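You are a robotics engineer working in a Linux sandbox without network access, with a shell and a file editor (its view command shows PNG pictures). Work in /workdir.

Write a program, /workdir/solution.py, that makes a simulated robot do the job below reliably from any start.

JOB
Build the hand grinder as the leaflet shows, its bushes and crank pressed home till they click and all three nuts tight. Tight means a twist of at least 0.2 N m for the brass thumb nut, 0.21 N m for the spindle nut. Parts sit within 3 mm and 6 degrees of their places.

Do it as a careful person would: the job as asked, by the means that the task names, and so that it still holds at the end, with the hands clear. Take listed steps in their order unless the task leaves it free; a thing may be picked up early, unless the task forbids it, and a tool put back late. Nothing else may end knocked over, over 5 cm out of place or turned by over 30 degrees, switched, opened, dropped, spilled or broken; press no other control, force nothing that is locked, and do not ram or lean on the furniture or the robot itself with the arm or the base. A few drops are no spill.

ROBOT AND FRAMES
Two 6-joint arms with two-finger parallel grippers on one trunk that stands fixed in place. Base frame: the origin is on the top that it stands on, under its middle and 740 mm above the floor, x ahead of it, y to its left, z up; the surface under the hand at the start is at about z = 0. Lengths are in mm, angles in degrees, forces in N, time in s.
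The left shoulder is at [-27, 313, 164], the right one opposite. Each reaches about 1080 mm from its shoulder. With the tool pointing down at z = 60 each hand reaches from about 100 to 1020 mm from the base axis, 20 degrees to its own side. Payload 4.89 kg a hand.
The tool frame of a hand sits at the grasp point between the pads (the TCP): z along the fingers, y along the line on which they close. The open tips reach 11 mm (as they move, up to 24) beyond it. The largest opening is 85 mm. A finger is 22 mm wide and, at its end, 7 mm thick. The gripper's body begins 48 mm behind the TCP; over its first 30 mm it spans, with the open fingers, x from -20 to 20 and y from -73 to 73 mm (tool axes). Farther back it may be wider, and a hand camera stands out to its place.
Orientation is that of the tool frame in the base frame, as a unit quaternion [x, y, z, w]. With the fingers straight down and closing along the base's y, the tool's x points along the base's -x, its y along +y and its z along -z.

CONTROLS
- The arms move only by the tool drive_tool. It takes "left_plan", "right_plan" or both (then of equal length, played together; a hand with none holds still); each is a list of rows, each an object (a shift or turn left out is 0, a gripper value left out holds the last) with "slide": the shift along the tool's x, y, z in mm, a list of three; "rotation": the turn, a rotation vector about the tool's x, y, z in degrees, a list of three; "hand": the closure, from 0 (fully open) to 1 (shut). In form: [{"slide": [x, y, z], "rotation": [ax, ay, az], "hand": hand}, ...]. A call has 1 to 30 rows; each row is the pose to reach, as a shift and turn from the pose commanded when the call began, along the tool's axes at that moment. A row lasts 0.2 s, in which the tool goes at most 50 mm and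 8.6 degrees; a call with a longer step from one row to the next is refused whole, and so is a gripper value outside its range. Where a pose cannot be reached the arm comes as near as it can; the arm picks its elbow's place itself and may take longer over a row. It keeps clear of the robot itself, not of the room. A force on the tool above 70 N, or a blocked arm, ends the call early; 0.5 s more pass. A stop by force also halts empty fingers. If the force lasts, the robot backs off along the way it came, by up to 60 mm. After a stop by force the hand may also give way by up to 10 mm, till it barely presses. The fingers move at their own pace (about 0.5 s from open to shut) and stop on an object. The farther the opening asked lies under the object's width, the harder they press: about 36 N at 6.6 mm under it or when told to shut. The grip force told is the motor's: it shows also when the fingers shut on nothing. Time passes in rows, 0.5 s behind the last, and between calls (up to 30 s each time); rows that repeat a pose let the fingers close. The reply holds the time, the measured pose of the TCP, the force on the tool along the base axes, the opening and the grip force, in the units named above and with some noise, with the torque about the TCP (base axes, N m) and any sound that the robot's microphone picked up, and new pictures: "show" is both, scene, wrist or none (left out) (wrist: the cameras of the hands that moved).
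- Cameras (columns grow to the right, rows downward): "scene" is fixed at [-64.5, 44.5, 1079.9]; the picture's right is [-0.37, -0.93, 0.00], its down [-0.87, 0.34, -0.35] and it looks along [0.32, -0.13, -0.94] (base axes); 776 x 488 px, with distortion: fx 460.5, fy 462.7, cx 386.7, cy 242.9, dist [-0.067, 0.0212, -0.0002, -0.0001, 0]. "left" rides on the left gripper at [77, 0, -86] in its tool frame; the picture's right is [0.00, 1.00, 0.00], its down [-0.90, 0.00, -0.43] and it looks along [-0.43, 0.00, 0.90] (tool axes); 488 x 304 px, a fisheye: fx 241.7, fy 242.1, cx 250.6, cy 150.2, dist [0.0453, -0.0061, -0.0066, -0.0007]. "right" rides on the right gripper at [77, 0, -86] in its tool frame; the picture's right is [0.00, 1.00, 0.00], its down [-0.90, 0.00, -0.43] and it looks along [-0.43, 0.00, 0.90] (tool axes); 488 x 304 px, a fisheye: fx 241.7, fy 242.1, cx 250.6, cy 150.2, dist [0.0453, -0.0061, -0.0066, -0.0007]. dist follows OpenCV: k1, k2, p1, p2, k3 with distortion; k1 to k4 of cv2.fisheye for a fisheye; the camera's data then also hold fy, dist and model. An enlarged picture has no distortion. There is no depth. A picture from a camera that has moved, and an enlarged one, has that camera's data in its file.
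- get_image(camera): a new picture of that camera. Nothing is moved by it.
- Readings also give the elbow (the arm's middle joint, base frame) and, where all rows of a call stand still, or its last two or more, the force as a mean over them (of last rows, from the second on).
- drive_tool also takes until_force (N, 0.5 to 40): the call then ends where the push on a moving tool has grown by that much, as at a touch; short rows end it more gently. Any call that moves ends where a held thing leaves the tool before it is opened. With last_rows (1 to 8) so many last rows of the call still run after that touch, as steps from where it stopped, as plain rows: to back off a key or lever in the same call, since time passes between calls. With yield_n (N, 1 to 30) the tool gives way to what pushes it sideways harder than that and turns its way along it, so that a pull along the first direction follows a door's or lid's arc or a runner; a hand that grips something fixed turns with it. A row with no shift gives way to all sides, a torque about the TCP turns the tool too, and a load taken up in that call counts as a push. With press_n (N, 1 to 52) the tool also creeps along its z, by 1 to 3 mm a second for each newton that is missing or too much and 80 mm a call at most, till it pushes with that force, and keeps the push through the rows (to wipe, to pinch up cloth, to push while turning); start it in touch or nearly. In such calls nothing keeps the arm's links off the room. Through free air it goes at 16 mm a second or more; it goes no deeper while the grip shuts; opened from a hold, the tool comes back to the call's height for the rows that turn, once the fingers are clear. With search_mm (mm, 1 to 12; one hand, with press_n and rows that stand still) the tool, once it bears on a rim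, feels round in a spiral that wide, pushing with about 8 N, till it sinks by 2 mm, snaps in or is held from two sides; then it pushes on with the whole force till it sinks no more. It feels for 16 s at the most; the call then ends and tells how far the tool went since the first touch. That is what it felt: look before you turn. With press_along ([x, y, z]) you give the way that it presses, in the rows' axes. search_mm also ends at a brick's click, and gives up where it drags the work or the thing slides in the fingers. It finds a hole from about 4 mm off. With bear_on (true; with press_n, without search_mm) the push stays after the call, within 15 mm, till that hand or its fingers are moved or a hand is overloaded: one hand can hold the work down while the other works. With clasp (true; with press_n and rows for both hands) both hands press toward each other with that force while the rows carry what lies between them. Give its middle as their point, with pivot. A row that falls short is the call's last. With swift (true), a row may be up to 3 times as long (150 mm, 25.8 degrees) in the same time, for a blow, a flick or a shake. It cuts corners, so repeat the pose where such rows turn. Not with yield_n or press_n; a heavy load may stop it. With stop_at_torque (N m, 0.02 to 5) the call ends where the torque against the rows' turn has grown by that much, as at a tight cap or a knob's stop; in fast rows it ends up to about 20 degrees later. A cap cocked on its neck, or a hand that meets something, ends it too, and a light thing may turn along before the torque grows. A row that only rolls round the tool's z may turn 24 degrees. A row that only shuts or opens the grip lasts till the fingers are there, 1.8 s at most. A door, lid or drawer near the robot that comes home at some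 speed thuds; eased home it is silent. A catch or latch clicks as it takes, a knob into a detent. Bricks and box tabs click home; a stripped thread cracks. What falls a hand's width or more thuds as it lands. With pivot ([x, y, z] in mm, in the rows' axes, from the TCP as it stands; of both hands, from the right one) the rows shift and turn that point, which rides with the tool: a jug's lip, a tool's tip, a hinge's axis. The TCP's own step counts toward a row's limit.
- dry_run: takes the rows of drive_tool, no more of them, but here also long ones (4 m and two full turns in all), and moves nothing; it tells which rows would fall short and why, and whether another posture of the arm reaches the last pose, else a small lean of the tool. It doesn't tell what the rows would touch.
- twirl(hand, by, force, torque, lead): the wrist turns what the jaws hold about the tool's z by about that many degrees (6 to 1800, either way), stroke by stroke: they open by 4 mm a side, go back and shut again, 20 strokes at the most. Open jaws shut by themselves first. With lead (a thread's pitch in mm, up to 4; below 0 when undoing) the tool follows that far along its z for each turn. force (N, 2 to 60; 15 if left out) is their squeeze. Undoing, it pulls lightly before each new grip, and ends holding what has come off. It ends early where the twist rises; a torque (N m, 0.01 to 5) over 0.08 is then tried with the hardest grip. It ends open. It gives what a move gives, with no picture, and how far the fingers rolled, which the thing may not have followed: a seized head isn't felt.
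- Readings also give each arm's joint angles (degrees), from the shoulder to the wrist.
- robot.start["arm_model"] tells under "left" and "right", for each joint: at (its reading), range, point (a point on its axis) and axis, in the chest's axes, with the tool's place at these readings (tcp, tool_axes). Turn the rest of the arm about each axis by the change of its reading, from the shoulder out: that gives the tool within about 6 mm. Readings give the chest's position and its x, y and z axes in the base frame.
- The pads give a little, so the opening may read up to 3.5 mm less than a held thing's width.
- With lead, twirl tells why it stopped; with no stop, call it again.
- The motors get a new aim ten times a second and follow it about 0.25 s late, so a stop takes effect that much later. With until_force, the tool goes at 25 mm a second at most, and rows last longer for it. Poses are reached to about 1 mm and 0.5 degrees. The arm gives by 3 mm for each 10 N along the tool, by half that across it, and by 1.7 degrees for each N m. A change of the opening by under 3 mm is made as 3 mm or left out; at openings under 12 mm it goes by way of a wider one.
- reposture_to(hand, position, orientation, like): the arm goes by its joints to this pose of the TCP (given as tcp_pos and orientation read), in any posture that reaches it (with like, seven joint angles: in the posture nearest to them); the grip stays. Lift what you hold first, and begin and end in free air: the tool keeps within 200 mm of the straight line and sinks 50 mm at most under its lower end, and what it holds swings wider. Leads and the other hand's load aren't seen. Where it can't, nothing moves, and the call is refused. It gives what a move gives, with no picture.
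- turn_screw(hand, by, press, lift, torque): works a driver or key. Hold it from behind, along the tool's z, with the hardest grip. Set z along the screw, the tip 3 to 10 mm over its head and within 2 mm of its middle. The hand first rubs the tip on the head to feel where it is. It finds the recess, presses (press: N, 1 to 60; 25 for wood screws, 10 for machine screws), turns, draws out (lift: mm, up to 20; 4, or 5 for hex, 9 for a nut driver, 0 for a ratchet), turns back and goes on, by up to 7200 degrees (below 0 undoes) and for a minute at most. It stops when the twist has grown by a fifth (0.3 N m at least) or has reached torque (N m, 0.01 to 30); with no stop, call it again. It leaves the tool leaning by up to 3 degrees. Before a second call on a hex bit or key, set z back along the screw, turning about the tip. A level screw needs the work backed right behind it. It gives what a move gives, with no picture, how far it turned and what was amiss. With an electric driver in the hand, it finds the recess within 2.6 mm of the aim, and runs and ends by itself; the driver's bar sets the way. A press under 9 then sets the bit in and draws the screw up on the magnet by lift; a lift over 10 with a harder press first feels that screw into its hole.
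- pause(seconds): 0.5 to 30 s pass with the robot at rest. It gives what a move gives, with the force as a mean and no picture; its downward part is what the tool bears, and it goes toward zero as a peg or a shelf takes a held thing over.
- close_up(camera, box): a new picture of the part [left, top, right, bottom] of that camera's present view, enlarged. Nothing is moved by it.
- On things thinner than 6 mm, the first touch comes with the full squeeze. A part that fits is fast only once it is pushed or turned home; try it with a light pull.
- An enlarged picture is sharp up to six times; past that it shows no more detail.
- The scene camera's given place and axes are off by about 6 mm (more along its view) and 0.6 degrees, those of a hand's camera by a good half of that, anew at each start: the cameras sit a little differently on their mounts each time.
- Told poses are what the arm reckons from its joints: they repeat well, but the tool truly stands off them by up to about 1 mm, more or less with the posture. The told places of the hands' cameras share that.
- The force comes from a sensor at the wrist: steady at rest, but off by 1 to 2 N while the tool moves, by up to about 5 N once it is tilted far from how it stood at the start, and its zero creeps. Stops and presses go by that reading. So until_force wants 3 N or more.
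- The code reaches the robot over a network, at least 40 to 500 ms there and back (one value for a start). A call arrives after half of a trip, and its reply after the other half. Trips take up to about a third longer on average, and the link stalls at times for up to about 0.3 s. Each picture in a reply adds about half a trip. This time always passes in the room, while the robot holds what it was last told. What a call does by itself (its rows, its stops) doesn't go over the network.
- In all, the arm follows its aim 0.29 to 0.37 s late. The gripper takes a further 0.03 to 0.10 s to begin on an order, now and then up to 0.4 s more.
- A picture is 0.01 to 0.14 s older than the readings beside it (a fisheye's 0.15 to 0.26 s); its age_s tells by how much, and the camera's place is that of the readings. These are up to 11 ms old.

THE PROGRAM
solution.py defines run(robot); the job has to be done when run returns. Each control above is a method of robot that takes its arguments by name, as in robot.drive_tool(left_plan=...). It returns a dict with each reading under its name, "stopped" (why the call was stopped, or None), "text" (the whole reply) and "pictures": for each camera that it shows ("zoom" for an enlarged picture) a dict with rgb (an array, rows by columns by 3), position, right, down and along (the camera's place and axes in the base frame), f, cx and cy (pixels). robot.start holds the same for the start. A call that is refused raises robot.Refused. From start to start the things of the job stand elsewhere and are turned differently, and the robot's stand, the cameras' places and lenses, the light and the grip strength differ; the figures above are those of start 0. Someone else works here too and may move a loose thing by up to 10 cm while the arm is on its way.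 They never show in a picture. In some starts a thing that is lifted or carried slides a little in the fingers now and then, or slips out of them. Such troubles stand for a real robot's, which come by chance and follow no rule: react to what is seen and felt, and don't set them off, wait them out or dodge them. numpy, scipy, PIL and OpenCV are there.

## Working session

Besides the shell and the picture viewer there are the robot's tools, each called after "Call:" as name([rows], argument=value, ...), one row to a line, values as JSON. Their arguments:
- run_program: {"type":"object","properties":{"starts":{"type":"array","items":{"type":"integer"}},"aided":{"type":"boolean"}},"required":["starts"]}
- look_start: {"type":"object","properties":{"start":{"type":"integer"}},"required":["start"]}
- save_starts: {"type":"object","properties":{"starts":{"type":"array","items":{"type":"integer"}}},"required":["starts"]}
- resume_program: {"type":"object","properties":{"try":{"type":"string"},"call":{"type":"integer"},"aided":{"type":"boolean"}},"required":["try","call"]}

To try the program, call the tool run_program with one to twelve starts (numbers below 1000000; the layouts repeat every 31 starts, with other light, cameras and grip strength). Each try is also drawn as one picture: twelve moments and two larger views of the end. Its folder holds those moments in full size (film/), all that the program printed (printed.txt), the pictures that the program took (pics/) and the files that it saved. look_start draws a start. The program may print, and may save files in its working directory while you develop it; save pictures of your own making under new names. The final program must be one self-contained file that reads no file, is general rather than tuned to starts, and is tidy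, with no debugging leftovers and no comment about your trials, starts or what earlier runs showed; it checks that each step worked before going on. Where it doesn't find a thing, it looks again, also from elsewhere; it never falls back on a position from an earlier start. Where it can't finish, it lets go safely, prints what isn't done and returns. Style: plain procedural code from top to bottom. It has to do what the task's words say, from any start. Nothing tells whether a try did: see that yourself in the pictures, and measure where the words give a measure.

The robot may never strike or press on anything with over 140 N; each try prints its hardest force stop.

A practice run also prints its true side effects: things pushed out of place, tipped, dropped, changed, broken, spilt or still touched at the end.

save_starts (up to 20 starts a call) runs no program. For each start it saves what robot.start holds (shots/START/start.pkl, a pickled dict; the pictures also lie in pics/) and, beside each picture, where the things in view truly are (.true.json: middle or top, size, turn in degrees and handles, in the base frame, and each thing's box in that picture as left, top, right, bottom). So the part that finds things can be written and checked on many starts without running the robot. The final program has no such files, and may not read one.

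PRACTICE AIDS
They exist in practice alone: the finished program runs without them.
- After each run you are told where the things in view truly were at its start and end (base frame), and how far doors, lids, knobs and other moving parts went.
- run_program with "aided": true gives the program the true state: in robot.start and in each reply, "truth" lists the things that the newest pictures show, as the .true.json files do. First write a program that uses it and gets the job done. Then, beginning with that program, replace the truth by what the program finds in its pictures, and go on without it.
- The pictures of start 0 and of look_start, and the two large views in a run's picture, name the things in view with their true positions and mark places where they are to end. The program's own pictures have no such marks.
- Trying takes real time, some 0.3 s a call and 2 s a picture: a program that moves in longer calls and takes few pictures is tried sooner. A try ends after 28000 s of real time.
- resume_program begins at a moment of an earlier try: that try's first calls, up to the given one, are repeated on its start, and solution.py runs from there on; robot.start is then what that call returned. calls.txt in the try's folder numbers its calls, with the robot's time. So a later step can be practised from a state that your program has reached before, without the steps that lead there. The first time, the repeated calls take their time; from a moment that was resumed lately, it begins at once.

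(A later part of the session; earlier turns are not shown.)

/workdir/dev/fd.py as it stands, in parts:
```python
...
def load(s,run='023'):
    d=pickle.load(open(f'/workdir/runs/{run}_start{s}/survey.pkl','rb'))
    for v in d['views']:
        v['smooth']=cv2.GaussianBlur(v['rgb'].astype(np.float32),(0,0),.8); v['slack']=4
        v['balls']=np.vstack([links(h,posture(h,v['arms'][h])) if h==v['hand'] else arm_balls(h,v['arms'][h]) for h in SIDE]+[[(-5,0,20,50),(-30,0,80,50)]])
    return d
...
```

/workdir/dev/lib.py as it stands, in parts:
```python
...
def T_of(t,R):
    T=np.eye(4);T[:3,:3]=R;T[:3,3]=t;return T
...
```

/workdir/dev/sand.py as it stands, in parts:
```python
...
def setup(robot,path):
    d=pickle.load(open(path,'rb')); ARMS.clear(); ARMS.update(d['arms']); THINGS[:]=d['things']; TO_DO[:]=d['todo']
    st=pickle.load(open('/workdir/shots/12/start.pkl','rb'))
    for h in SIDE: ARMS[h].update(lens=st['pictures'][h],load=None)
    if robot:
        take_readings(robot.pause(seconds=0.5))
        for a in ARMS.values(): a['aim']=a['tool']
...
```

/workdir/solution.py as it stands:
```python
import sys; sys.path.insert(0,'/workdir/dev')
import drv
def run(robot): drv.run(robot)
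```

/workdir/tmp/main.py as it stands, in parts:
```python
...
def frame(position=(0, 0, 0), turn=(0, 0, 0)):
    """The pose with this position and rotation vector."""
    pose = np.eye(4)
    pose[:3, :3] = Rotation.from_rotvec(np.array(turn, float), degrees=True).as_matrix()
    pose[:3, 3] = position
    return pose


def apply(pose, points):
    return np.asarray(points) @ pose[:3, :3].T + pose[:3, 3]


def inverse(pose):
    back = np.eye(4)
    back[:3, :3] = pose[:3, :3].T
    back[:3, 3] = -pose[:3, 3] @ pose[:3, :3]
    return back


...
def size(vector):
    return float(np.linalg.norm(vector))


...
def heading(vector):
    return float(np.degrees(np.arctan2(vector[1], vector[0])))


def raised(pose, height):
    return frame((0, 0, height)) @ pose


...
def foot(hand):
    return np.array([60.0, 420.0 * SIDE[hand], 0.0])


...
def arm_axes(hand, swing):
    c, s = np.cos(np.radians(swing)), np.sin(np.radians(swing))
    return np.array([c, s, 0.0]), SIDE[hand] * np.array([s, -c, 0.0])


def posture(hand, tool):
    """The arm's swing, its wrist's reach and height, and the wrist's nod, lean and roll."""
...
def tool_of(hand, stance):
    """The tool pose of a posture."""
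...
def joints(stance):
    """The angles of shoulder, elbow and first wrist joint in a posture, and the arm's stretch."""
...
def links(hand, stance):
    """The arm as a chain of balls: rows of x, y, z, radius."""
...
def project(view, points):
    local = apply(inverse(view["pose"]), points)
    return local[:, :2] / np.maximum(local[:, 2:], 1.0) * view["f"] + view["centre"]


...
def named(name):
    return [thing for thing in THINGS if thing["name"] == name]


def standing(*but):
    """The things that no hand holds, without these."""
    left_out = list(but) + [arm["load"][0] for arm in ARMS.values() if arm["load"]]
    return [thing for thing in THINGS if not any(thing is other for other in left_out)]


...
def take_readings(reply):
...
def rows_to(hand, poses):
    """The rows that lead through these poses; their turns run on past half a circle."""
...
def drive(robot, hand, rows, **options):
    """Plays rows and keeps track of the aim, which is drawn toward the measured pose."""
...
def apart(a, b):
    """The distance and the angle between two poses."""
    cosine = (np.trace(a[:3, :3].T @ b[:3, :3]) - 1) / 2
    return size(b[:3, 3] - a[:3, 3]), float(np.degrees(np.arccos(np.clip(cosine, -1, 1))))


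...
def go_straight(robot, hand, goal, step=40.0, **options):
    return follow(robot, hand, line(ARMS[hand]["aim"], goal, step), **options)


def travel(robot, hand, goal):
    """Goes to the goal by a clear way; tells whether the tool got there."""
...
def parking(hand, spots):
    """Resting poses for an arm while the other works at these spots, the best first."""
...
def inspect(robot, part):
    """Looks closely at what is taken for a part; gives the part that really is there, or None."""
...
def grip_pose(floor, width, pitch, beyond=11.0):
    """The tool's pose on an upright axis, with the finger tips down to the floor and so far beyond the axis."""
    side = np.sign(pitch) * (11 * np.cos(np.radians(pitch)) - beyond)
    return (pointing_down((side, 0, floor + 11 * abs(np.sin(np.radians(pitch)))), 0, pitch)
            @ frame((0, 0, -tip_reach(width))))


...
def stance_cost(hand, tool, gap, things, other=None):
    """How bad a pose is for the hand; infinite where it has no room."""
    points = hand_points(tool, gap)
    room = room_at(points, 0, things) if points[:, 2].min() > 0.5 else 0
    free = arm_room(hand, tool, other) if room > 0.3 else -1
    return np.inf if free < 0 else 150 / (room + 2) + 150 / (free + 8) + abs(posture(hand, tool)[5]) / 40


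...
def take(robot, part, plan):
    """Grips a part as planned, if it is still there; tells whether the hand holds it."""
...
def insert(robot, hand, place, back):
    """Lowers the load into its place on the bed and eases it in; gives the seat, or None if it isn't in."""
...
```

```bash
cd /workdir; python dev/lg.py 038_start0 038_start7 038_start19 | cut -c1-330
```

```text
== 038_start0
!10 !10 [#85 survey] 
#85 131s bush : .82 CT.91 Lc70 .20 TAKEFAIL#98 .17 .18 .16 CF1.50 <bush 175.4,130.8,0.0 #104> [#104 restock([193, 125, 11] 130)] !1 .70 .38 .69 CT.92 Rc78 .86 rf1/1 .80 s2.0 .81 .92 .92 .34 h2.30 snap 
#149 249s bush : .85 CT.69 Lc72 .87 rf0/1 .81 s2.2 .84 .90 .91 .39 h1.99 snap 
#187 311s bush : .81 CT.86 Rc79 .84 rf0/1 .82 s2.0 .82 .88 .87 .30 h1.94 snap 
#225 379s pinion : .76 .36 .75 CT.58 Lc25 .78 rf1/1 .85 s-0.1 .82 .83 .84 .48 h0.43 
#256 426s double gear : .61 .32 .59 CT.79/t31.7 Lc53p12 .69 rf1/1 .82 s-0.0 .82 .87 .44 .41 h0.10 
#283 473s pillar : .82 CT.68 Rc41 .90 rf1/0 .81 s0.2 .80 .86 .57 .56 h0.41 
#316 525s pillar : .87 CT.68 Rc40 .92 rf0/0 .81 s0.2 .82 .89 .58 .57 h-0.17 
#343 571s drive gear : .88 CT.67 Lc31 .86 rf2/0 .79 s10.0 w w .78 .93 .53 .39 h-1.09 
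#378 628s bridge : .89 !1 CT.84 Lc51 .94 rf0/0 .86 s0.2 .81 .85 .74 .36 h0.25 
#411 683s thumb nut : .90 CT.95 Lc54 .91 rf0/1 .80 s7.4 .80 .92 .93 .42 h6.68 .80 .91 .92 .43 h6.93 T T T! .82 .88 .44 .43 h-0.76 
#460 921s thumb nut : .94 CT.91 Rc50 .91 rf1/0 .81 s7.3 .82 .87 .88 .89 h7.50 .80 .87 .88 .40 h6.82 T T T T .77 .91 .91 .41 h-0.16 .68 .90 .89 .39 h-0.07 T! .82 .90 .89 .42 h-0.25 
#523 1282s flange : .80 CT.76 Lc59 .91 rf0/0 .86 s0.0 .85 .74 .73 .35 h0.63 
#552 1328s stone : .83 CT.81 Rc82p25 .87 rf1/0 .80 s-0.3 .79 .92 .91 .87 h-0.29 
#582 1376s flange : .75 .21 .74 CT.81 Rc141p38 .90 rf0/0 .75 s-0.0 .82 .73 .74 .56 h1.32 
#609 1417s spindle nut : .85 CT.91 Rc48 .91 rf0/0 .80 s6.6 .80 .90 .90 .90 h7.02 .79 .88 .87 .87 h7.05 T T T T .78 .85 .85 .39 h-0.68 [#671 hold_stone-> True ] W0.09 W0.15 W0.27 W-0.19 W0.33 [#693 wrench(lef-> True ] .79 .87 .49 .49 h-0.93 
#701 1798s tool rest : .80 CT.66 Rc47 .87 rf1/0 .77 s-0.3 .74 .85 .43 .43 h-0.12 
#731 1844s crank : .27 .69 .69 CT.75 Rc54 .71 dry [#747 bring(right [(152.4,-21.3,97.8 t0.0 y142)] 40 27) -> None  cpu5  !1 travels failed, first r(121.0,3.7,183.0 t1] !1 [#747 insert -> None  cpu5] [#747 set_down(right 40 [48])] rf0/0 s-0.6 .65 .23 .20 CT.73/t21.6 Lc58p12 .67 rf1/1 .76 s1.2 .77 .62 .60 .50 h-0.13 snap 
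== 038_start7
!27 !7 [#91 survey] 
#91 133s bush : .80 CT.91 Lc77 .85 rf1/1 .88 s1.8 .87 .92 .91 .31 h2.16 snap 
#126 199s bush : .69 .43 .69 CT.91 Rc75 .85 rf0/1 .84 s1.9 .85 .92 .92 .34 h2.28 snap 
#162 257s bush : .78 CT.82 Lc82p12 .88 rf1/1 .90 s2.9 .87 .89 .88 .48 h2.39 snap 
#197 310s pinion : .57 .30 .57 CT.74 Lc34 .75 rf0/0 .87 s0.0 .83 .80 .81 .43 h0.67 
#227 351s double gear : .78 CT.95 Lc33 .79 rf1/1 .86 s16.3 rf0/0 .85 s0.1 .83 .91 .49 .36 h-0.25 
#263 393s pillar : .32 .10 .80 CT.60 Rc40 .90 rf3/1 .79 s21.8 w w w .82 .85 .56 .56 h-0.86 
#297 444s pillar : .72 .26 .73 CT.72 Rc40 .92 rf2/1 .84 s-1.9 .86 .85 .56 .50 h-0.85 
#327 491s drive gear : .49 .78 CT.78/t46.0 Lc61p25 .94 rf0/0 .83 s-0.3 .85 .95 .95 .94 h0.22 
#357 538s bridge : .88 CT.89 Lc46 TAKEFAIL#366 !1 dry !12 .83 !13 CT.65 Rc48 .86 rf1/0 .85 s0.1 .78 .84 .65 .36 h0.03 
#398 606s thumb nut : .86 CT.93 Rc52 .90 rf0/1 .86 s14.1 w .85 .86 .87 .86 h6.97 .84 .87 .87 .38 h7.02 T T T! .77 .87 .87 .32 h-0.55 
#440 806s thumb nut : .64 .30 .64 CT.92 Lc52 .88 rf0/1 .84 s7.3 .84 .88 .89 .42 h7.10 .86 .88 .88 .45 h7.16 T T T! .86 .91 .42 .41 h-0.44 
#486 1050s flange : .78 CT.78 Rc54 .86 rf1/0 .76 s0.1 .78 .79 .77 .37 h0.32 
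#516 1090s stone : .90 CT.83 Rc37 .91 rf0/0 .76 s-0.1 .74 .89 .88 .38 h-0.21 
#542 1125s flange : .79 CT.76 Lc71 .88 rf0/0 .89 s-0.5 .86 .77 .40 .42 h0.31 
#572 1172s spindle nut : .85 CT.90 Rc51 .82 rf1/0 .83 s7.0 .81 .85 .85 .85 h6.83 .80 .85 .85 .85 h6.64 T T T T .80 .78 .78 .34 h-0.34 [#638 hold_stone-> True ] W0.09 W0.09 W0.1 W0.18 W0.21 W0.19 W0.26 W0.26 [#672 wrench(lef-> False] [#689 hold_stone-> True ] W0.33 [#695 wrench(lef-> True ] .82 .86 .86 .46 h-0.90 
#702 1602s tool rest : .82 CT.60 Rc42 .84 rf2/0 .81 s-1.2 .77 .86 .36 .21 h-0.15 
#732 1647s crank : .35 .64 .64 CT.77 Rc53 .70 rf0/0 .75 s1.3 .80 .66 .66 .43 h2.65 snap 
== 038_start19
[#86 survey] 
#86 138s bush : .82 CT.92 Rc70 .85 rf1/1 .78 s2.1 .78 .91 .92 .33 h1.81 snap 
#118 209s bush : .77 CT.71 Lc72 .86 rf0/1 .83 s1.7 .84 .83 .83 .27 h2.24 snap 
#160 288s bush : .85 CT.76 Lc70 .85 rf0/1 .86 s1.9 .86 .83 .83 .31 h2.21 snap 
#191 341s pinion : .79 .35 .81 CT.58 Rc29 .80 rf0/1 .83 s-0.1 .85 .79 .46 .41 h-1.15 
#219 386s double gear : dry .71 !1 .35 .37 CT.87 Lc34 .80 rf0/1 .78 s-0.2 .78 .89 .47 .44 h0.38 
#249 436s pillar : .17 .23 .76 CT.56 Rc44 .91 rf2/1 .68 s4.8 w w .71 .59 .48 .48 h-0.51 
#284 504s pillar : .84 CT.68 Rc41 .92 rf0/0 .81 s0.2 .79 .88 .57 .57 h-0.52 
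#314 561s drive gear : .89 CT.69 Lc32 .88 rf0/0 .81 s-0.6 .82 .92 .47 .33 h-0.36 
#346 615s bridge : .84 CT.83 Rc46 .93 rf0/0 .90 s0.0 .77 .90 .70 .42 h-0.38 
#377 666s thumb nut : .88 CT.96 Rc54 .90 rf0/1 .72 s13.7 w w .72 .89 .90 .90 h7.54 .73 .89 .89 .90 h7.81 T T T! .83 .90 .43 .42 h-0.31 
#421 903s thumb nut : .78 CT.95 Rc87p25 .93 rf0/1 .86 s7.4 .80 .93 .94 .93 h7.82 .78 .92 .92 .92 h7.93 T T T! .79 .87 .42 .42 h-0.02 
#464 1133s flange : .76 CT.73 Rc78p12 .86 STOP#480(['stopped in row 4 (right hand): the held thing left the tool; the commanded pose is now t) [#480 insert RAISED Slipped] [#480 DROP flange(274.4,-305.3,52.5 t1.4 y-4)s0.73 low 52 from bed 326] [#484 restock([274, -305, 56] 130)] [#494 recover -> None []] .80 CT.85 Rc78p12 .86 rf
#521 1233s stone : .85 CT.76 Rc36 .94 rf0/0 .79 s0.1 .81 .90 .89 .44 h0.35 
#556 1304s flange : .81 CT.86 Rc69 .88 rf1/0 .80 s0.3 .78 .76 .45 .35 h-0.49 
#586 1366s spindle nut : .80 CT.93 Lc57 .90 rf0/1 .80 s6.8 .80 .90 .90 .89 h7.27 .79 .88 .89 .88 h7.26 T T T T .78 .75 .75 .36 h-0.38 [#652 hold_stone-> True ] W0.12 W0.21 W-0.33 [#666 wrench(rig-> True ] .82 .86 .85 .42 h-0.29 
#674 1731s tool rest : .83 CT.77 Rc38 .90 rf1/1 .73 s0.0 .74 .93 .38 .34 h-0.20 
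#704 1784s crank : .32 .72 .72 CT.75 Rc53 .73 rf0/0 .77 s-0.3 .81 .64 .64 .58 h4.25 snap 
```

```bash
cd /workdir; grep -n -B3 -A3 "leant" runs/038_start13/log.txt | cut -c1-520 | head -30; grep -n "leant" runs/038_start5/log.txt | cut -c1-330 | head -8;  grep -n "stop_at_torque\|wrench(\|hold_stone(" runs/038_start0/log.txt runs/038_start7/log.txt| cut -c1-370
```

```text
3-[5 4s]  watch(76pts 460 3views 12) -> 3views   
4-[26 37s]  watch(290pts 460 3views 8) -> 9views    !1 travels failed, first l(424.8,487.2,371.7 t174.5 y60)
5-[26 37s]  find_bed(9views) -> bed(199.8,-189.0,0.0 t0.0 y-100)s0.90   
6:[28 41s]   drive_tool right {} p=[515.4, -596.9, 370.8] F=[0.5, -0.9, -0.1] T=[0.07, 0.07, 0.02] gap=85.0 ['the right upper arm leant on something, up to 96 N', 'hardest press of base, trunk or arm so far: 95 N', 'stopped in row 4 (right hand): the arm was blocked (upper arm on something outside); the commanded pose is now the measured one'] 
7:[30 43s]   drive_tool right {} p=[559.6, -555.3, 347.1] F=[-0.5, -0.3, 0.1] T=[-0.02, -0.03, 0.06] gap=85.0 ['the right upper arm leant on something, up to 63 N', 'hardest press of base, trunk or arm so far: 95 N']  !1 travels failed, first r(537.3,-653.6,372.2 t170.5 y-60)
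8:[33 46s]   drive_tool right {} p=[558.5, -729.4, 362.5] F=[-0.6, -0.9, 0.1] T=[0.08, -0.07, 0.03] gap=85.0 ['the right upper arm leant on something, up to 66 N', 'hardest press of base, trunk or arm so far: 95 N', 'stopped in row 6 (right hand): the arm was blocked (upper arm on something outside); the commanded pose is now the measured one'] 
9-[35 48s]   drive_tool right {} p=[539.0, -793.2, 462.8] F=[0.0, 0.3, 0.2] T=[-0.05, 0.02, 0.0] gap=85.0 ['hardest press of base, trunk or arm so far: 95 N']  !1 travels failed, first r(538.1,-808.3,371.7 t174.5 y-120)
10-[37 51s]   drive_tool right {} p=[519.7, -789.0, 371.9] F=[-0.2, -0.5, 0.5] T=[0.05, -0.03, 0.01] gap=85.0 ['hardest press of base, trunk or arm so far: 95 N']  !1 travels failed, first r(524.7,-831.6,459.7 t174.5 y-120)
11-[38 52s]   drive_tool right {} p=[520.2, -790.5, 371.8] F=[-0.2, -0.2, 0.7] T=[0.01, -0.02, 0.01] gap=85.0 ['hardest press of base, trunk or arm so far: 95 N'] 
--
55-[89 156s]  set_down -> True   
56-[89 156s]  inspect(bush(324.4,-157.6,-0.2 t0.1 y60)s0.93) 
57-[91 158s]    drive_tool left {} p=[339.7, -185.6, 104.8] F=[0.0, 0.4, -0.4] T=[-0.08, 0.01, 0.0] gap=34.3 ['hardest press of base, trunk or arm so far: 95 N'] 
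58:[94 163s]    drive_tool left {} p=[428.8, -97.2, 56.2] F=[-3.2, 1.6, 0.4] T=[-0.14, -0.28, 0.38] gap=34.3 ['the left wrist leant on something, up to 11 N', 'hardest press of base, trunk or arm so far: 95 N'] 
59-[95 163s]    measure(2views bush(324.3,-157.6,0.0 t0.0 y0)s0.93 2 [6]) -> 0.71 (324.2,-157.2,-0.1 t0.0 y0)  
60-[95 163s]    measure(2views bush(322.5,-159.4,22.0 t180.0 y180)s0.93 2 [6]) -> 0.26 (321.8,-159.1,22.1 t180.0 y-180)  
61-[95 163s]    measure(2views bush(324.4,-157.6,0.0 t0.1 y60)s0.93 2 [6]) -> 0.71 (324.2,-157.2,-0.1 t0.1 y60)  
--
64-[95 163s]  plan_move(bush(324.2,-157.2,-0.1 t0.1 y60)s0.95 [24] 26 [[left (294.5,-59.7,39.1 t180.0 y62)]]) -> None  cpu7 
65-[95 163s]   plan_move(bush(324.2,-157.2,-0.1 t0.1 y60)s0.95 [48] 30 [[left (294.5,-59.7,39.1 t180.0 y62)]]) -> plan[left c60 w22.6 b32 pitch0 tool(324.2,-157.2,38.9 t179.9 y121)]   
66-[95 163s]  plan_relay(bush(324.2,-157.2,-0.1 t0.1 y60)s0.95 [[left (294.5,-59.7,39.1 t180.0 y62)]]) -> plan[left c60 w22.6 b32 pitch0 tool(324.2,-157.2,38.9 t179.9 y121)]   
67:[96 173s]   drive_tool left {} p=[428.8, -97.2, 56.1] F=[-3.2, 1.7, 0.2] T=[-0.17, -0.25, 0.39] gap=34.3 ['the left wrist leant on something, up to 5 N', 'hardest press of base, trunk or arm so far: 95 N'] 
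68-[98 178s]   drive_tool left {} p=[324.2, -157.5, 71.0] F=[0.1, 0.5, 0.1] T=[-0.08, 0.01, 0.01] gap=34.3 ['hardest press of base, trunk or arm so far: 95 N'] 
69-[99 178s]   measure(1views bush(324.2,-157.2,-0.1 t0.1 y60)s0.95 3 [6]) -> 0.83 (324.0,-157.3,-0.1 t0.1 y60)  
70-[100 179s]   drive_tool left {} p=[324.3, -157.4, 59.1] F=[0.0, 0.0, 0.4] T=[-0.02, 0.0, 0.0] gap=34.3 ['hardest press of base, trunk or arm so far: 95 N'] 
--
202-[206 370s]  set_down -> True   
203-[206 370s]  inspect(bush(324.2,-158.2,-0.3 t0.2 y90)s0.95) 
204-[208 372s]    drive_tool left {} p=[339.5, -186.4, 104.5] F=[-0.2, -0.4, -0.8] T=[0.01, -0.01, 0.01] gap=34.3 ['hardest press of base, trunk or arm so far: 95 N'] 
205:[211 377s]    drive_tool left {} p=[428.9, -98.2, 55.8] F=[-3.3, 0.9, 1.0] T=[-0.04, -0.35, 0.33] gap=34.3 ['the left wrist leant on something, up to 5 N', 'hardest press of base, trunk or arm so far: 95 N'] 
6:[43 84s]   drive_tool left {} p=[-138.3, 700.3, 152.0] F=[3.0, -0.5, 0.5] T=[0.17, 0.19, -0.28] gap=85.2 ['the left upper arm leant on something, up to 10 N'] 
312:[499 1304s]   drive_tool left {} p=[611.7, 475.7, 316.7] F=[-0.2, -2.1, 0.9] T=[0.3, -0.05, -0.02] gap=45.6 ['the left upper arm leant on something, up to 31 N', 'stopped in row 22 (left hand): the arm was blocked; the commanded pose is now the measured one'] 
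315:[501 1310s]    drive_tool right {} p=[236.4, -269.1, 132.0] F=[2.6, 0.0, 1.6] T=[0.0, 0.25, 0.03] gap=39.6 ['the left upper arm leant on something, up to 24 N'] 
316:[502 1312s]    drive_tool right {} p=[206.2, -250.0, 72.4] F=[2.3, -0.1, 2.1] T=[0.01, 0.18, 0.03] gap=39.2 ['the left upper arm leant on something, up to 14 N'] 
317:[503 1314s]    drive_tool right {} p=[205.2, -252.0, 72.2] F=[2.6, -0.3, 2.3] T=[0.05, 0.2, 0.0] gap=39.6 ['the left upper arm leant on something, up to 11 N'] 
318:[506 1319s]    drive_tool right {} p=[191.5, -143.2, 52.4] F=[3.2, 0.6, 0.5] T=[-0.04, 0.29, -0.23] gap=39.2 ['the left upper arm leant on something, up to 21 N'] 
319:[507 1321s]    drive_tool right {} p=[192.9, -143.4, 52.3] F=[2.8, 0.8, 0.3] T=[-0.07, 0.28, -0.16] gap=39.6 ['the left upper arm leant on something, up to 9 N'] 
324:[510 1330s]   drive_tool right {} p=[271.1, -763.4, 288.8] F=[2.2, -0.7, 1.9] T=[0.05, 0.27, 0.07] gap=39.6 ['the left upper arm leant on something, up to 11 N'] 
runs/038_start0/log.txt:418:[671 1732s]   hold_stone(left (224.9,-77.9,146.9 t180.0 y-143) (230.4,-91.4,112.5 t104.0 y-68)) -> True (229.7,-91.9,112.4 t104.1 y-68)[-2.6 -1.  -3.8]  
runs/038_start0/log.txt:419:[675 1742s]    drive_tool left {'stop_at_torque': 0.4} p=[224.8, -78.3, 147.0] F=[1.4, -2.9, -0.2] T=[0.09, -0.28, 0.09] gap=30.8 [] 
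runs/038_start0/log.txt:420:[679 1753s]    drive_tool left {'stop_at_torque': 0.4} p=[224.3, -77.9, 147.0] F=[0.6, -2.5, -0.4] T=[0.12, -0.29, 0.15] gap=30.8 [] 
runs/038_start0/log.txt:421:[683 1764s]    drive_tool left {'stop_at_torque': 0.4} p=[224.4, -78.0, 146.8] F=[1.8, -3.7, 0.3] T=[0.1, -0.24, 0.27] gap=30.0 [] 
runs/038_start0/log.txt:422:[687 1773s]    drive_tool left {'stop_at_torque': 0.4} p=[225.1, -77.6, 146.7] F=[-1.5, -0.4, 0.9] T=[0.16, -0.24, -0.19] gap=30.0 ['stopped in row 9 (left hand): the torque grew by the amount asked; the commanded pose is now the measured one'] 
runs/038_start0/log.txt:423:[691 1782s]    drive_tool left {'stop_at_torque': 0.4} p=[225.9, -77.7, 146.4] F=[-0.7, -1.6, 0.1] T=[0.23, -0.23, 0.33] gap=30.5 [] 
runs/038_start0/log.txt:424:[693 1784s]   wrench(left (224.9,-77.9,146.9 t180.0 y-143) 38.60 146.94) -> True [('grinder bed', [183.0, -57.0, 49.0], -38.0), ('pinion spindle', [224.0, -78.0, 76.0], -159.0), ('small grindstone', [224.0, -78.0, 99.0], 145.0)]  
runs/038_start7/log.txt:398:[638 1492s]   hold_stone(left (255.2,59.2,146.7 t180.0 y-29) (243.7,49.3,114.2 t111.0 y-139)) -> True (243.6,49.2,114.0 t111.0 y-140)[ 1.4 -0.4 -0.9]  
runs/038_start7/log.txt:399:[642 1500s]    drive_tool left {'stop_at_torque': 0.4} p=[255.3, 59.1, 146.7] F=[1.8, 3.1, 0.0] T=[0.06, -0.04, 0.09] gap=30.4 [] 
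runs/038_start7/log.txt:400:[646 1506s]    drive_tool left {'stop_at_torque': 0.4} p=[253.9, 58.2, 147.3] F=[5.5, 7.7, -0.4] T=[0.06, -0.11, 0.09] gap=30.8 [] 
runs/038_start7/log.txt:401:[650 1513s]    drive_tool left {'stop_at_torque': 0.4} p=[254.4, 58.1, 147.2] F=[6.8, 10.5, -0.2] T=[-0.03, 0.0, 0.1] gap=30.4 [] 
runs/038_start7/log.txt:402:[654 1519s]    drive_tool left {'stop_at_torque': 0.4} p=[254.4, 57.8, 147.8] F=[5.7, 13.7, 3.5] T=[0.19, -0.15, 0.18] gap=30.0 [] 
runs/038_start7/log.txt:403:[658 1526s]    drive_tool left {'stop_at_torque': 0.4} p=[254.4, 57.6, 147.1] F=[6.8, 13.2, 0.9] T=[0.12, -0.05, 0.21] gap=30.8 [] 
runs/038_start7/log.txt:404:[662 1534s]    drive_tool left {'stop_at_torque': 0.4} p=[253.6, 58.5, 147.4] F=[10.2, 14.4, -0.4] T=[0.17, -0.2, 0.19] gap=30.8 [] 
runs/038_start7/log.txt:405:[666 1542s]    drive_tool left {'stop_at_torque': 0.4} p=[254.2, 57.5, 148.0] F=[8.8, 14.7, 3.1] T=[0.27, -0.05, 0.26] gap=30.4 [] 
runs/038_start7/log.txt:406:[670 1549s]    drive_tool left {'stop_at_torque': 0.4} p=[253.3, 58.2, 146.2] F=[9.0, 18.0, 1.2] T=[0.29, -0.21, 0.26] gap=30.0 [] 
runs/038_start7/log.txt:407:[672 1552s]   wrench(left (255.2,59.2,146.7 t180.0 y-29) 38.60 146.74) -> False [('grinder bed', [246.0, 105.0, 49.0], -89.0), ('pinion spindle', [255.0, 59.0, 76.0], -80.0), ('small grindstone', [255.0, 59.0, 99.0], 29.0)]  
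runs/038_start7/log.txt:408:[689 1579s]   hold_stone(left (255.2,59.2,146.7 t180.0 y121) (242.2,51.5,114.2 t111.0 y-149)) -> True (242.3,51.4,114.2 t110.8 y-150)[ 1.9 -0.3 -1.2]  
runs/038_start7/log.txt:409:[693 1591s]    drive_tool left {'stop_at_torque': 0.4} p=[255.5, 59.4, 146.8] F=[2.7, 3.2, 0.3] T=[-0.01, -0.12, 0.33] gap=30.0 [] 
runs/038_start7/log.txt:410:[695 1592s]   wrench(left (255.2,59.2,146.7 t180.0 y121) 38.60 146.74) -> True [('grinder bed', [246.0, 105.0, 49.0], -89.0), ('pinion spindle', [256.0, 59.0, 76.0], -80.0), ('small grindstone', [256.0, 59.0, 99.0], 29.0)]  
```

View /workdir/runs/038_start5/film.png

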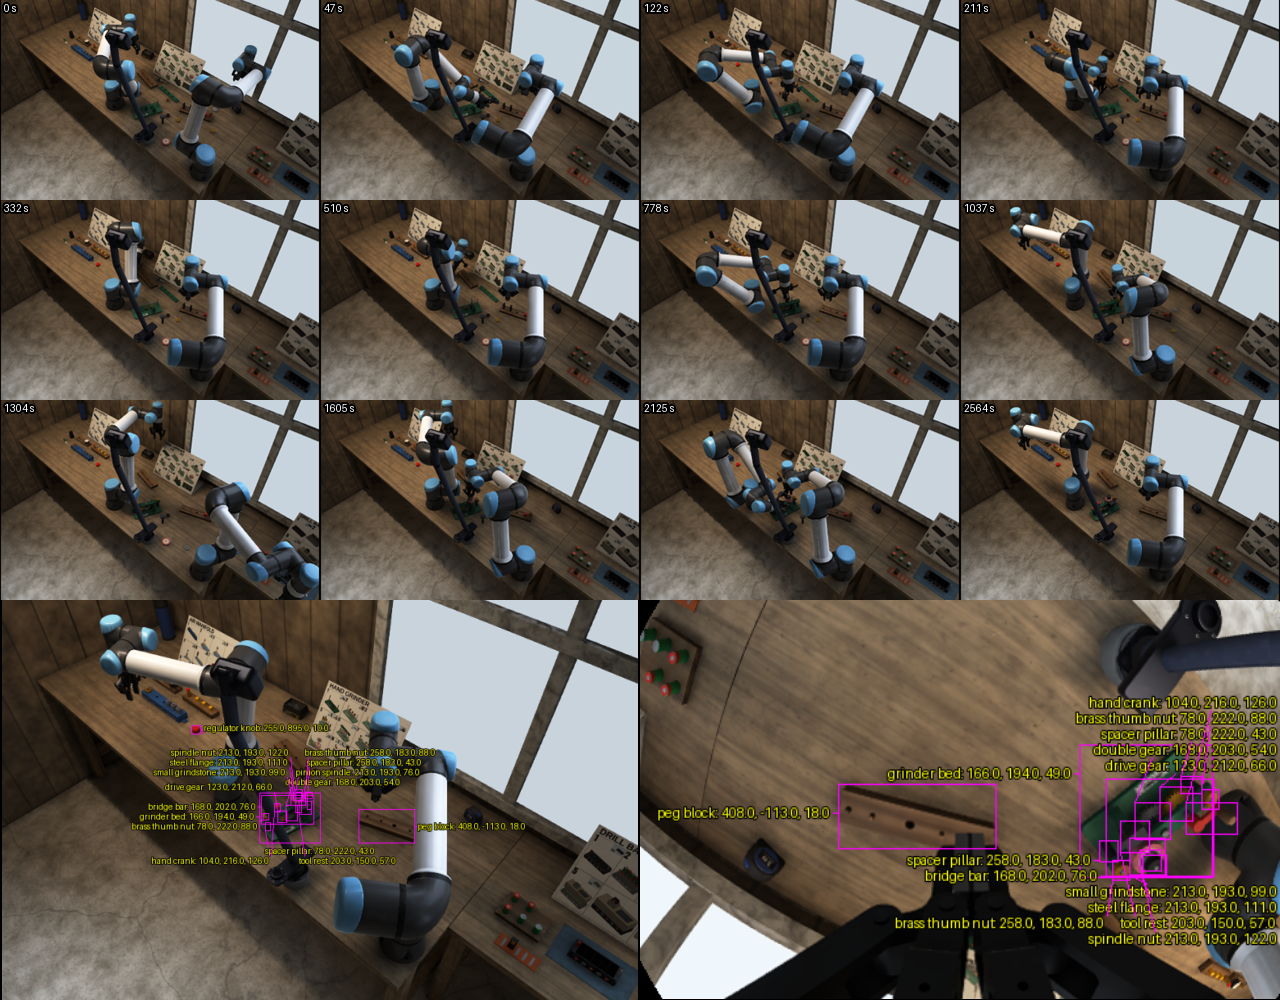

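```bash
cd /workdir; cat > tmp/t7.py <<'EOF'
import sys; sys.path.insert(0,'dev')
from fd import *
st=pickle.load(open('shots/13/start.pkl','rb')); p=st['pictures']['scene']
print({k:(v if k!='rgb' else v.shape) for k,v in p.items()})
C=T_of(p['position'],np.c_[p['right'],p['down'],p['along']])
K=np.array([[p['f'],0,p['cx']],[0,p.get('fy',p['f']),p['cy']],[0,0,1]]); 
im=cv2.undistort(p['rgb'][:,:,::-1].copy(),K,np.array(p['dist'])); im=(255*(im/255.)**.6).astype(np.uint8); S=2
im=cv2.resize(im,None,fx=S,fy=S,interpolation=cv2.INTER_CUBIC)
v={'pose':C,'f':p['f'],'centre':np.array([p['cx'],p['cy']])}
for h in SIDE:
    tool=frame(st[h+'_tcp_pos'],Rotation.from_quat(st[h+'_orientation']).as_rotvec(degrees=True))
    for *m,r in links(h,posture(h,tool))[:12]:
        q=project(v,[m])[0]; cv2.circle(im,tuple(np.int32(q*S)),int(r*p['f']/apply(inverse(C),m)[2]*S),(0,255,255),1)
cv2.imwrite('tmp/a.png',im)
EOF
python tmp/t7.py
```

```text
{'position': array([  47.8, -874.7,  670.6]), 'right': array([ 0.911, -0.413,  0.   ]), 'down': array([-0.259, -0.571, -0.779]), 'along': array([ 0.322,  0.709, -0.627]), 'f': 556.9, 'cx': 386.7, 'cy': 242.9, 'fy': 559.6, 'dist': array([-0.067,  0.021, -0.   , -0.   ,  0.   ]), 'model': 'radial', 'age_s': 0.035, 'rgb': (488, 776, 3)}
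```

View /workdir/tmp/a.png

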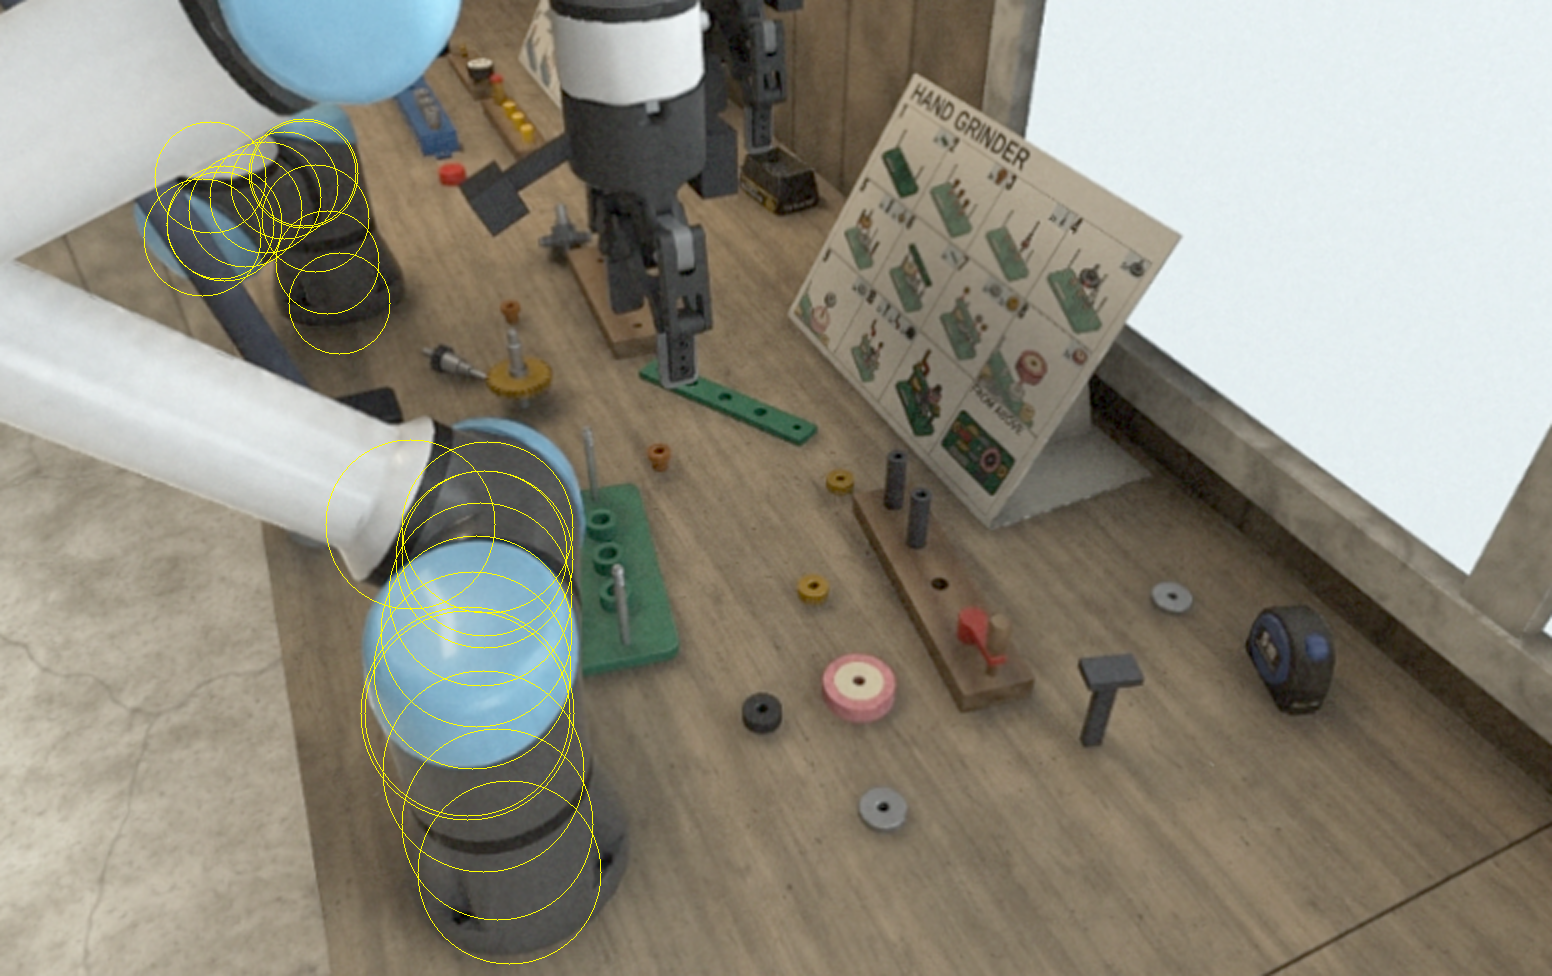

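```bash
cd /workdir; ls runs/034_start12/c*.pkl | tr '\n' ' '; cat >> dev/sand.py <<'EOF'
def feel(robot):
    setup(robot,'/workdir/runs/034_start12/'+FIRST)
    part=inspect(robot,named('bridge')[0]); h='left'
    best=None
    for flip in (0,180):
        pose=part['pose']@frame(turn=(0,0,flip)); grip=frame((-69,0,0))@grip_pose(1.2,32,0)
        c=stance_cost(h,pose@grip,44,standing(part),parking('right',[pose[:3,3]])[0])
        if best is None or c<best[0]: best=(c,pose,grip)
    print(take(robot,part,{'hand':h,'pose':best[1],'grip':best[2],'width':32,'back':32,'seats':[best[1]]}))
    go_straight(robot,h,raised(ARMS[h]['aim'],60),8)
    def probe(tip,yaw,tag):
        pose=frame((*tip[:2],0),(0,0,yaw))@frame((-107,0,0))
        pts=apply(pose,[(x,y,9.8) for x in np.arange(-20,107.1,3) for y in(-16,-8,0,8,16)])
        B=links('right',posture('right',ARMS['right']['tool']))[4:]
        d=cdist(pts[:,:2],B[:,:2]); zs=np.where(d<B[:,3],B[:,2]-np.sqrt(np.maximum(B[:,3]**2-d**2,0)),999); pred=min(zs.min(),tip[2]+40)
        z=tip[2]; tool=raised(pose,z-9.8)@inverse(ARMS[h]['load'][1])
        far=frame(turn=(0,0,yaw))[:3,0]*-110
        ar=lib.arm_room; lib.arm_room=lambda hand,t,other=None: ar(hand,t,tool_of('right',np.array([-115,420,610,0,0,0])))
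        ok=max(apart(ARMS[h]['aim'],frame(far)@tool))<60 or travel(robot,h,frame(far)@tool); lib.arm_room=ar
        if not ok: print(tag,'no way'); return
        go_straight(robot,h,frame(far)@tool,15)
        if go_straight(robot,h,tool,8,until_force=4): print(tag,'touch on the way in',ARMS[h]['load'][0]['pose'][:3,3]-pose[:3,3])
        else:
            take_readings(robot.pause(seconds=0.5)); t0=ARMS[h]['torque']; f0=ARMS[h]['force']
            for k in range(40):
                r=drive(robot,h,rows_to(h,[raised(tool,1.5*k)]*2))
                if size(ARMS[h]['torque']-t0)>0.12 or r['stopped'] or z+1.5*k>pred+6: break
            print(tag,'top at',round(apply(ARMS[h]['load'][0]['pose'],(107,0,9.8))[2],1),'model',round(zs.min(),1),np.round(ARMS[h]['torque']-t0,2),r['stopped'],flush=True)
            go_straight(robot,h,tool,8)
        go_straight(robot,h,frame(far)@tool,15)
    print(travel(robot,'right',tool_of('right',np.array([-25,400,610,0,0,0]))),joints(posture('right',ARMS['right']['aim'])))
    ahead,aside=arm_axes('right',-25); yaw=heading(-aside)
    for a,b in ((205,0),(195,0),(185,0),(175,0),(160,0),(140,0),(110,0),(130,45),(130,-45),(130,65),(130,-65)):
        probe(foot('right')+a*aside+b*ahead+(0,0,68),yaw,(a,b))
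FIRST=sorted((f.split('/')[-1] for f in glob.glob('/workdir/runs/034_start12/c*.pkl')),key=lambda f:int(f[1:-4]))[0]
EOF
printf "import sys; sys.path.insert(0,'/workdir/dev')\nimport drv, sand\ndef run(robot): drv.run(robot, sand.feel)\n" > solution.py; python - <<'EOF'
import sys; sys.path.insert(0,'/workdir/dev')
import sand, pickle
print(sand.FIRST)
d=pickle.load(open('/workdir/runs/034_start12/'+sand.FIRST,'rb')); print([(t['name'],t['pose'][:2,3].round().tolist()) for t in d['things'] if t['pose'][1,3]<50])
EOF
```

```text
runs/034_start12/c119.pkl runs/034_start12/c162.pkl runs/034_start12/c199.pkl runs/034_start12/c226.pkl runs/034_start12/c269.pkl runs/034_start12/c301.pkl runs/034_start12/c327.pkl runs/034_start12/c361.pkl runs/034_start12/c387.pkl runs/034_start12/c430.pkl runs/034_start12/c473.pkl runs/034_start12/c501.pkl runs/034_start12/c531.pkl runs/034_start12/c567.pkl runs/034_start12/c598.pkl runs/034_start12/c629.pkl runs/034_start12/c81.pkl c81.pkl
[('unknown', [0.0, 0.0]), ('wall', [740.0, 0.0]), ('bed', [281.0, 30.0]), ('rack', [420.0, -240.0]), ('bridge', [398.0, 37.0]), ('stone', [50.0, -163.0]), ('crank', [428.0, -296.0]), ('thumb nut', [485.0, 48.0]), ('double gear', [670.0, -416.0]), ('tool rest', [596.0, -327.0]), ('pillar', [425.0, -181.0]), ('flange', [239.0, -271.0]), ('pillar', [423.0, -126.0]), ('flange', [171.0, -85.0]), ('spindle nut', [194.0, -389.0]), ('clutter', [12.0, -648.0]), ('clutter', [36.0, -980.0]), ('clutter', [180.0, -940.0]), ('clutter', [408.0, -920.0]), ('clutter', [556.0, -928.0]), ('clutter', [646.0, -909.0]), ('clutter', [660.0, -408.0])]
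```

```bash
cd /workdir; python - <<'EOF'
p='dev/sand.py'; s=open(p).read()
s=s.replace("[:3,0]*-110","[:3,0]*-40").replace("ok=max(apart(ARMS[h]['aim'],frame(far)@tool))<60 or","ok=tag!=(205,0) or").replace("np.array([-25,400,610","np.array([-45,400,610").replace("arm_axes('right',-25)","arm_axes('right',-45)").replace("go_straight(robot,h,frame(far)@tool,15)\n        if go","go_straight(robot,h,frame(far)@tool,15,until_force=8)\n        if go")
open(p,'w').write(s)
EOF
```

```text
(no output)
```

Call:
resume_program(try="034_start12", call=81)

```text
start 12: the program ran to its end; ended at 454 s after 261 calls; force stops 0; side effects: hg bridge is still touched; picture: runs/039_start12/film.png
truly, at the start (base frame, mm): grinder bed middle [290.0, 29.0, 49.0], turned 91.0 degrees; drive gear middle [356.0, 532.0, 46.0], turned 150.0 degrees; double gear middle [555.0, 402.0, 34.0], turned 173.0 degrees; pinion spindle middle [309.0, 234.0, 56.0], turned -105.0 degrees; spacer pillar middle [423.0, -126.0, 50.0], turned -89.0 degrees; spacer pillar middle [424.0, -181.0, 50.0], turned -89.0 degrees; bridge bar middle [398.0, 37.0, 5.0], turned -94.0 degrees; steel flange middle [170.0, -84.0, 4.0], turned -139.0 degrees; small grindstone middle [49.0, -163.0, 8.0], turned 101.0 degrees; steel flange middle [238.0, -270.0, 4.0], turned 58.0 degrees; tool rest middle [593.0, -326.0, 42.0], turned -47.0 degrees; bronze bush middle [231.0, 412.0, 11.0], turned 52.0 degrees; bronze bush middle [78.0, 249.0, 11.0], turned -88.0 degrees; bronze bush middle [148.0, 135.0, 11.0], turned -137.0 degrees; brass thumb nut middle [484.0, 47.0, 7.0], turned -20.0 degrees; brass thumb nut middle [141.0, 82.0, 7.0], turned 151.0 degrees
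truly, at the end (base frame, mm): grinder bed middle [290.0, 29.0, 49.0], turned 91.0 degrees; drive gear middle [356.0, 532.0, 46.0], turned 150.0 degrees; double gear middle [555.0, 402.0, 34.0], turned 173.0 degrees; pinion spindle middle [309.0, 234.0, 56.0], turned -105.0 degrees; spacer pillar middle [423.0, -126.0, 50.0], turned -89.0 degrees; spacer pillar middle [424.0, -181.0, 50.0], turned -89.0 degrees; bridge bar middle [210.0, -177.0, 48.0], turned 45.0 degrees; steel flange middle [170.0, -84.0, 4.0], turned -139.0 degrees; small grindstone middle [49.0, -163.0, 8.0], turned 101.0 degrees; steel flange middle [238.0, -270.0, 4.0], turned 58.0 degrees; tool rest middle [593.0, -326.0, 42.0], turned -47.0 degrees; bronze bush middle [231.0, 412.0, 11.0], turned 52.0 degrees; bronze bush middle [78.0, 249.0, 11.0], turned -88.0 degrees; bronze bush middle [148.0, 135.0, 11.0], turned -137.0 degrees; brass thumb nut middle [484.0, 47.0, 7.0], turned -20.0 degrees; brass thumb nut middle [141.0, 82.0, 7.0], turned 151.0 degrees
True
True (np.float64(-12.334417046185655), np.float64(97.8264814045352), np.float64(85.49206435834954), np.float64(537.5090696909216))
(205, 0) top at 76.3 model 120.2 [ 0.05 -0.11 -0.01] None
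(195, 0) top at 89.0 model 112.6 [-0.1  -0.08 -0.01] None
(185, 0) top at 80.7 model 107.8 [-0.02 -0.12  0.01] None
(175, 0) top at 112.3 model 105.0 [ 0.04 -0.01 -0.02] None
(160, 0) top at 111.9 model 104.0 [ 0.06 -0.09  0.  ] None
(140, 0) top at 81.0 model 104.0 [ 0.04  0.12 -0.04] None
(110, 0) top at 106.7 model 104.0 [ 0.12 -0.08  0.  ] None
(130, 45) top at 76.9 model 111.4 [0.13 0.04 0.  ] None
(130, -45) top at 75.7 model 111.5 [-0.14 -0.03 -0.02] None
(130, 65) top at 113.8 model 129.3 [-0.01  0.05  0.  ] None
(130, -65) top at 81.1 model 129.5 [-0.06 -0.13 -0.01] None
todo 17 robot 454s real 232s cpu 3s pics 3
```

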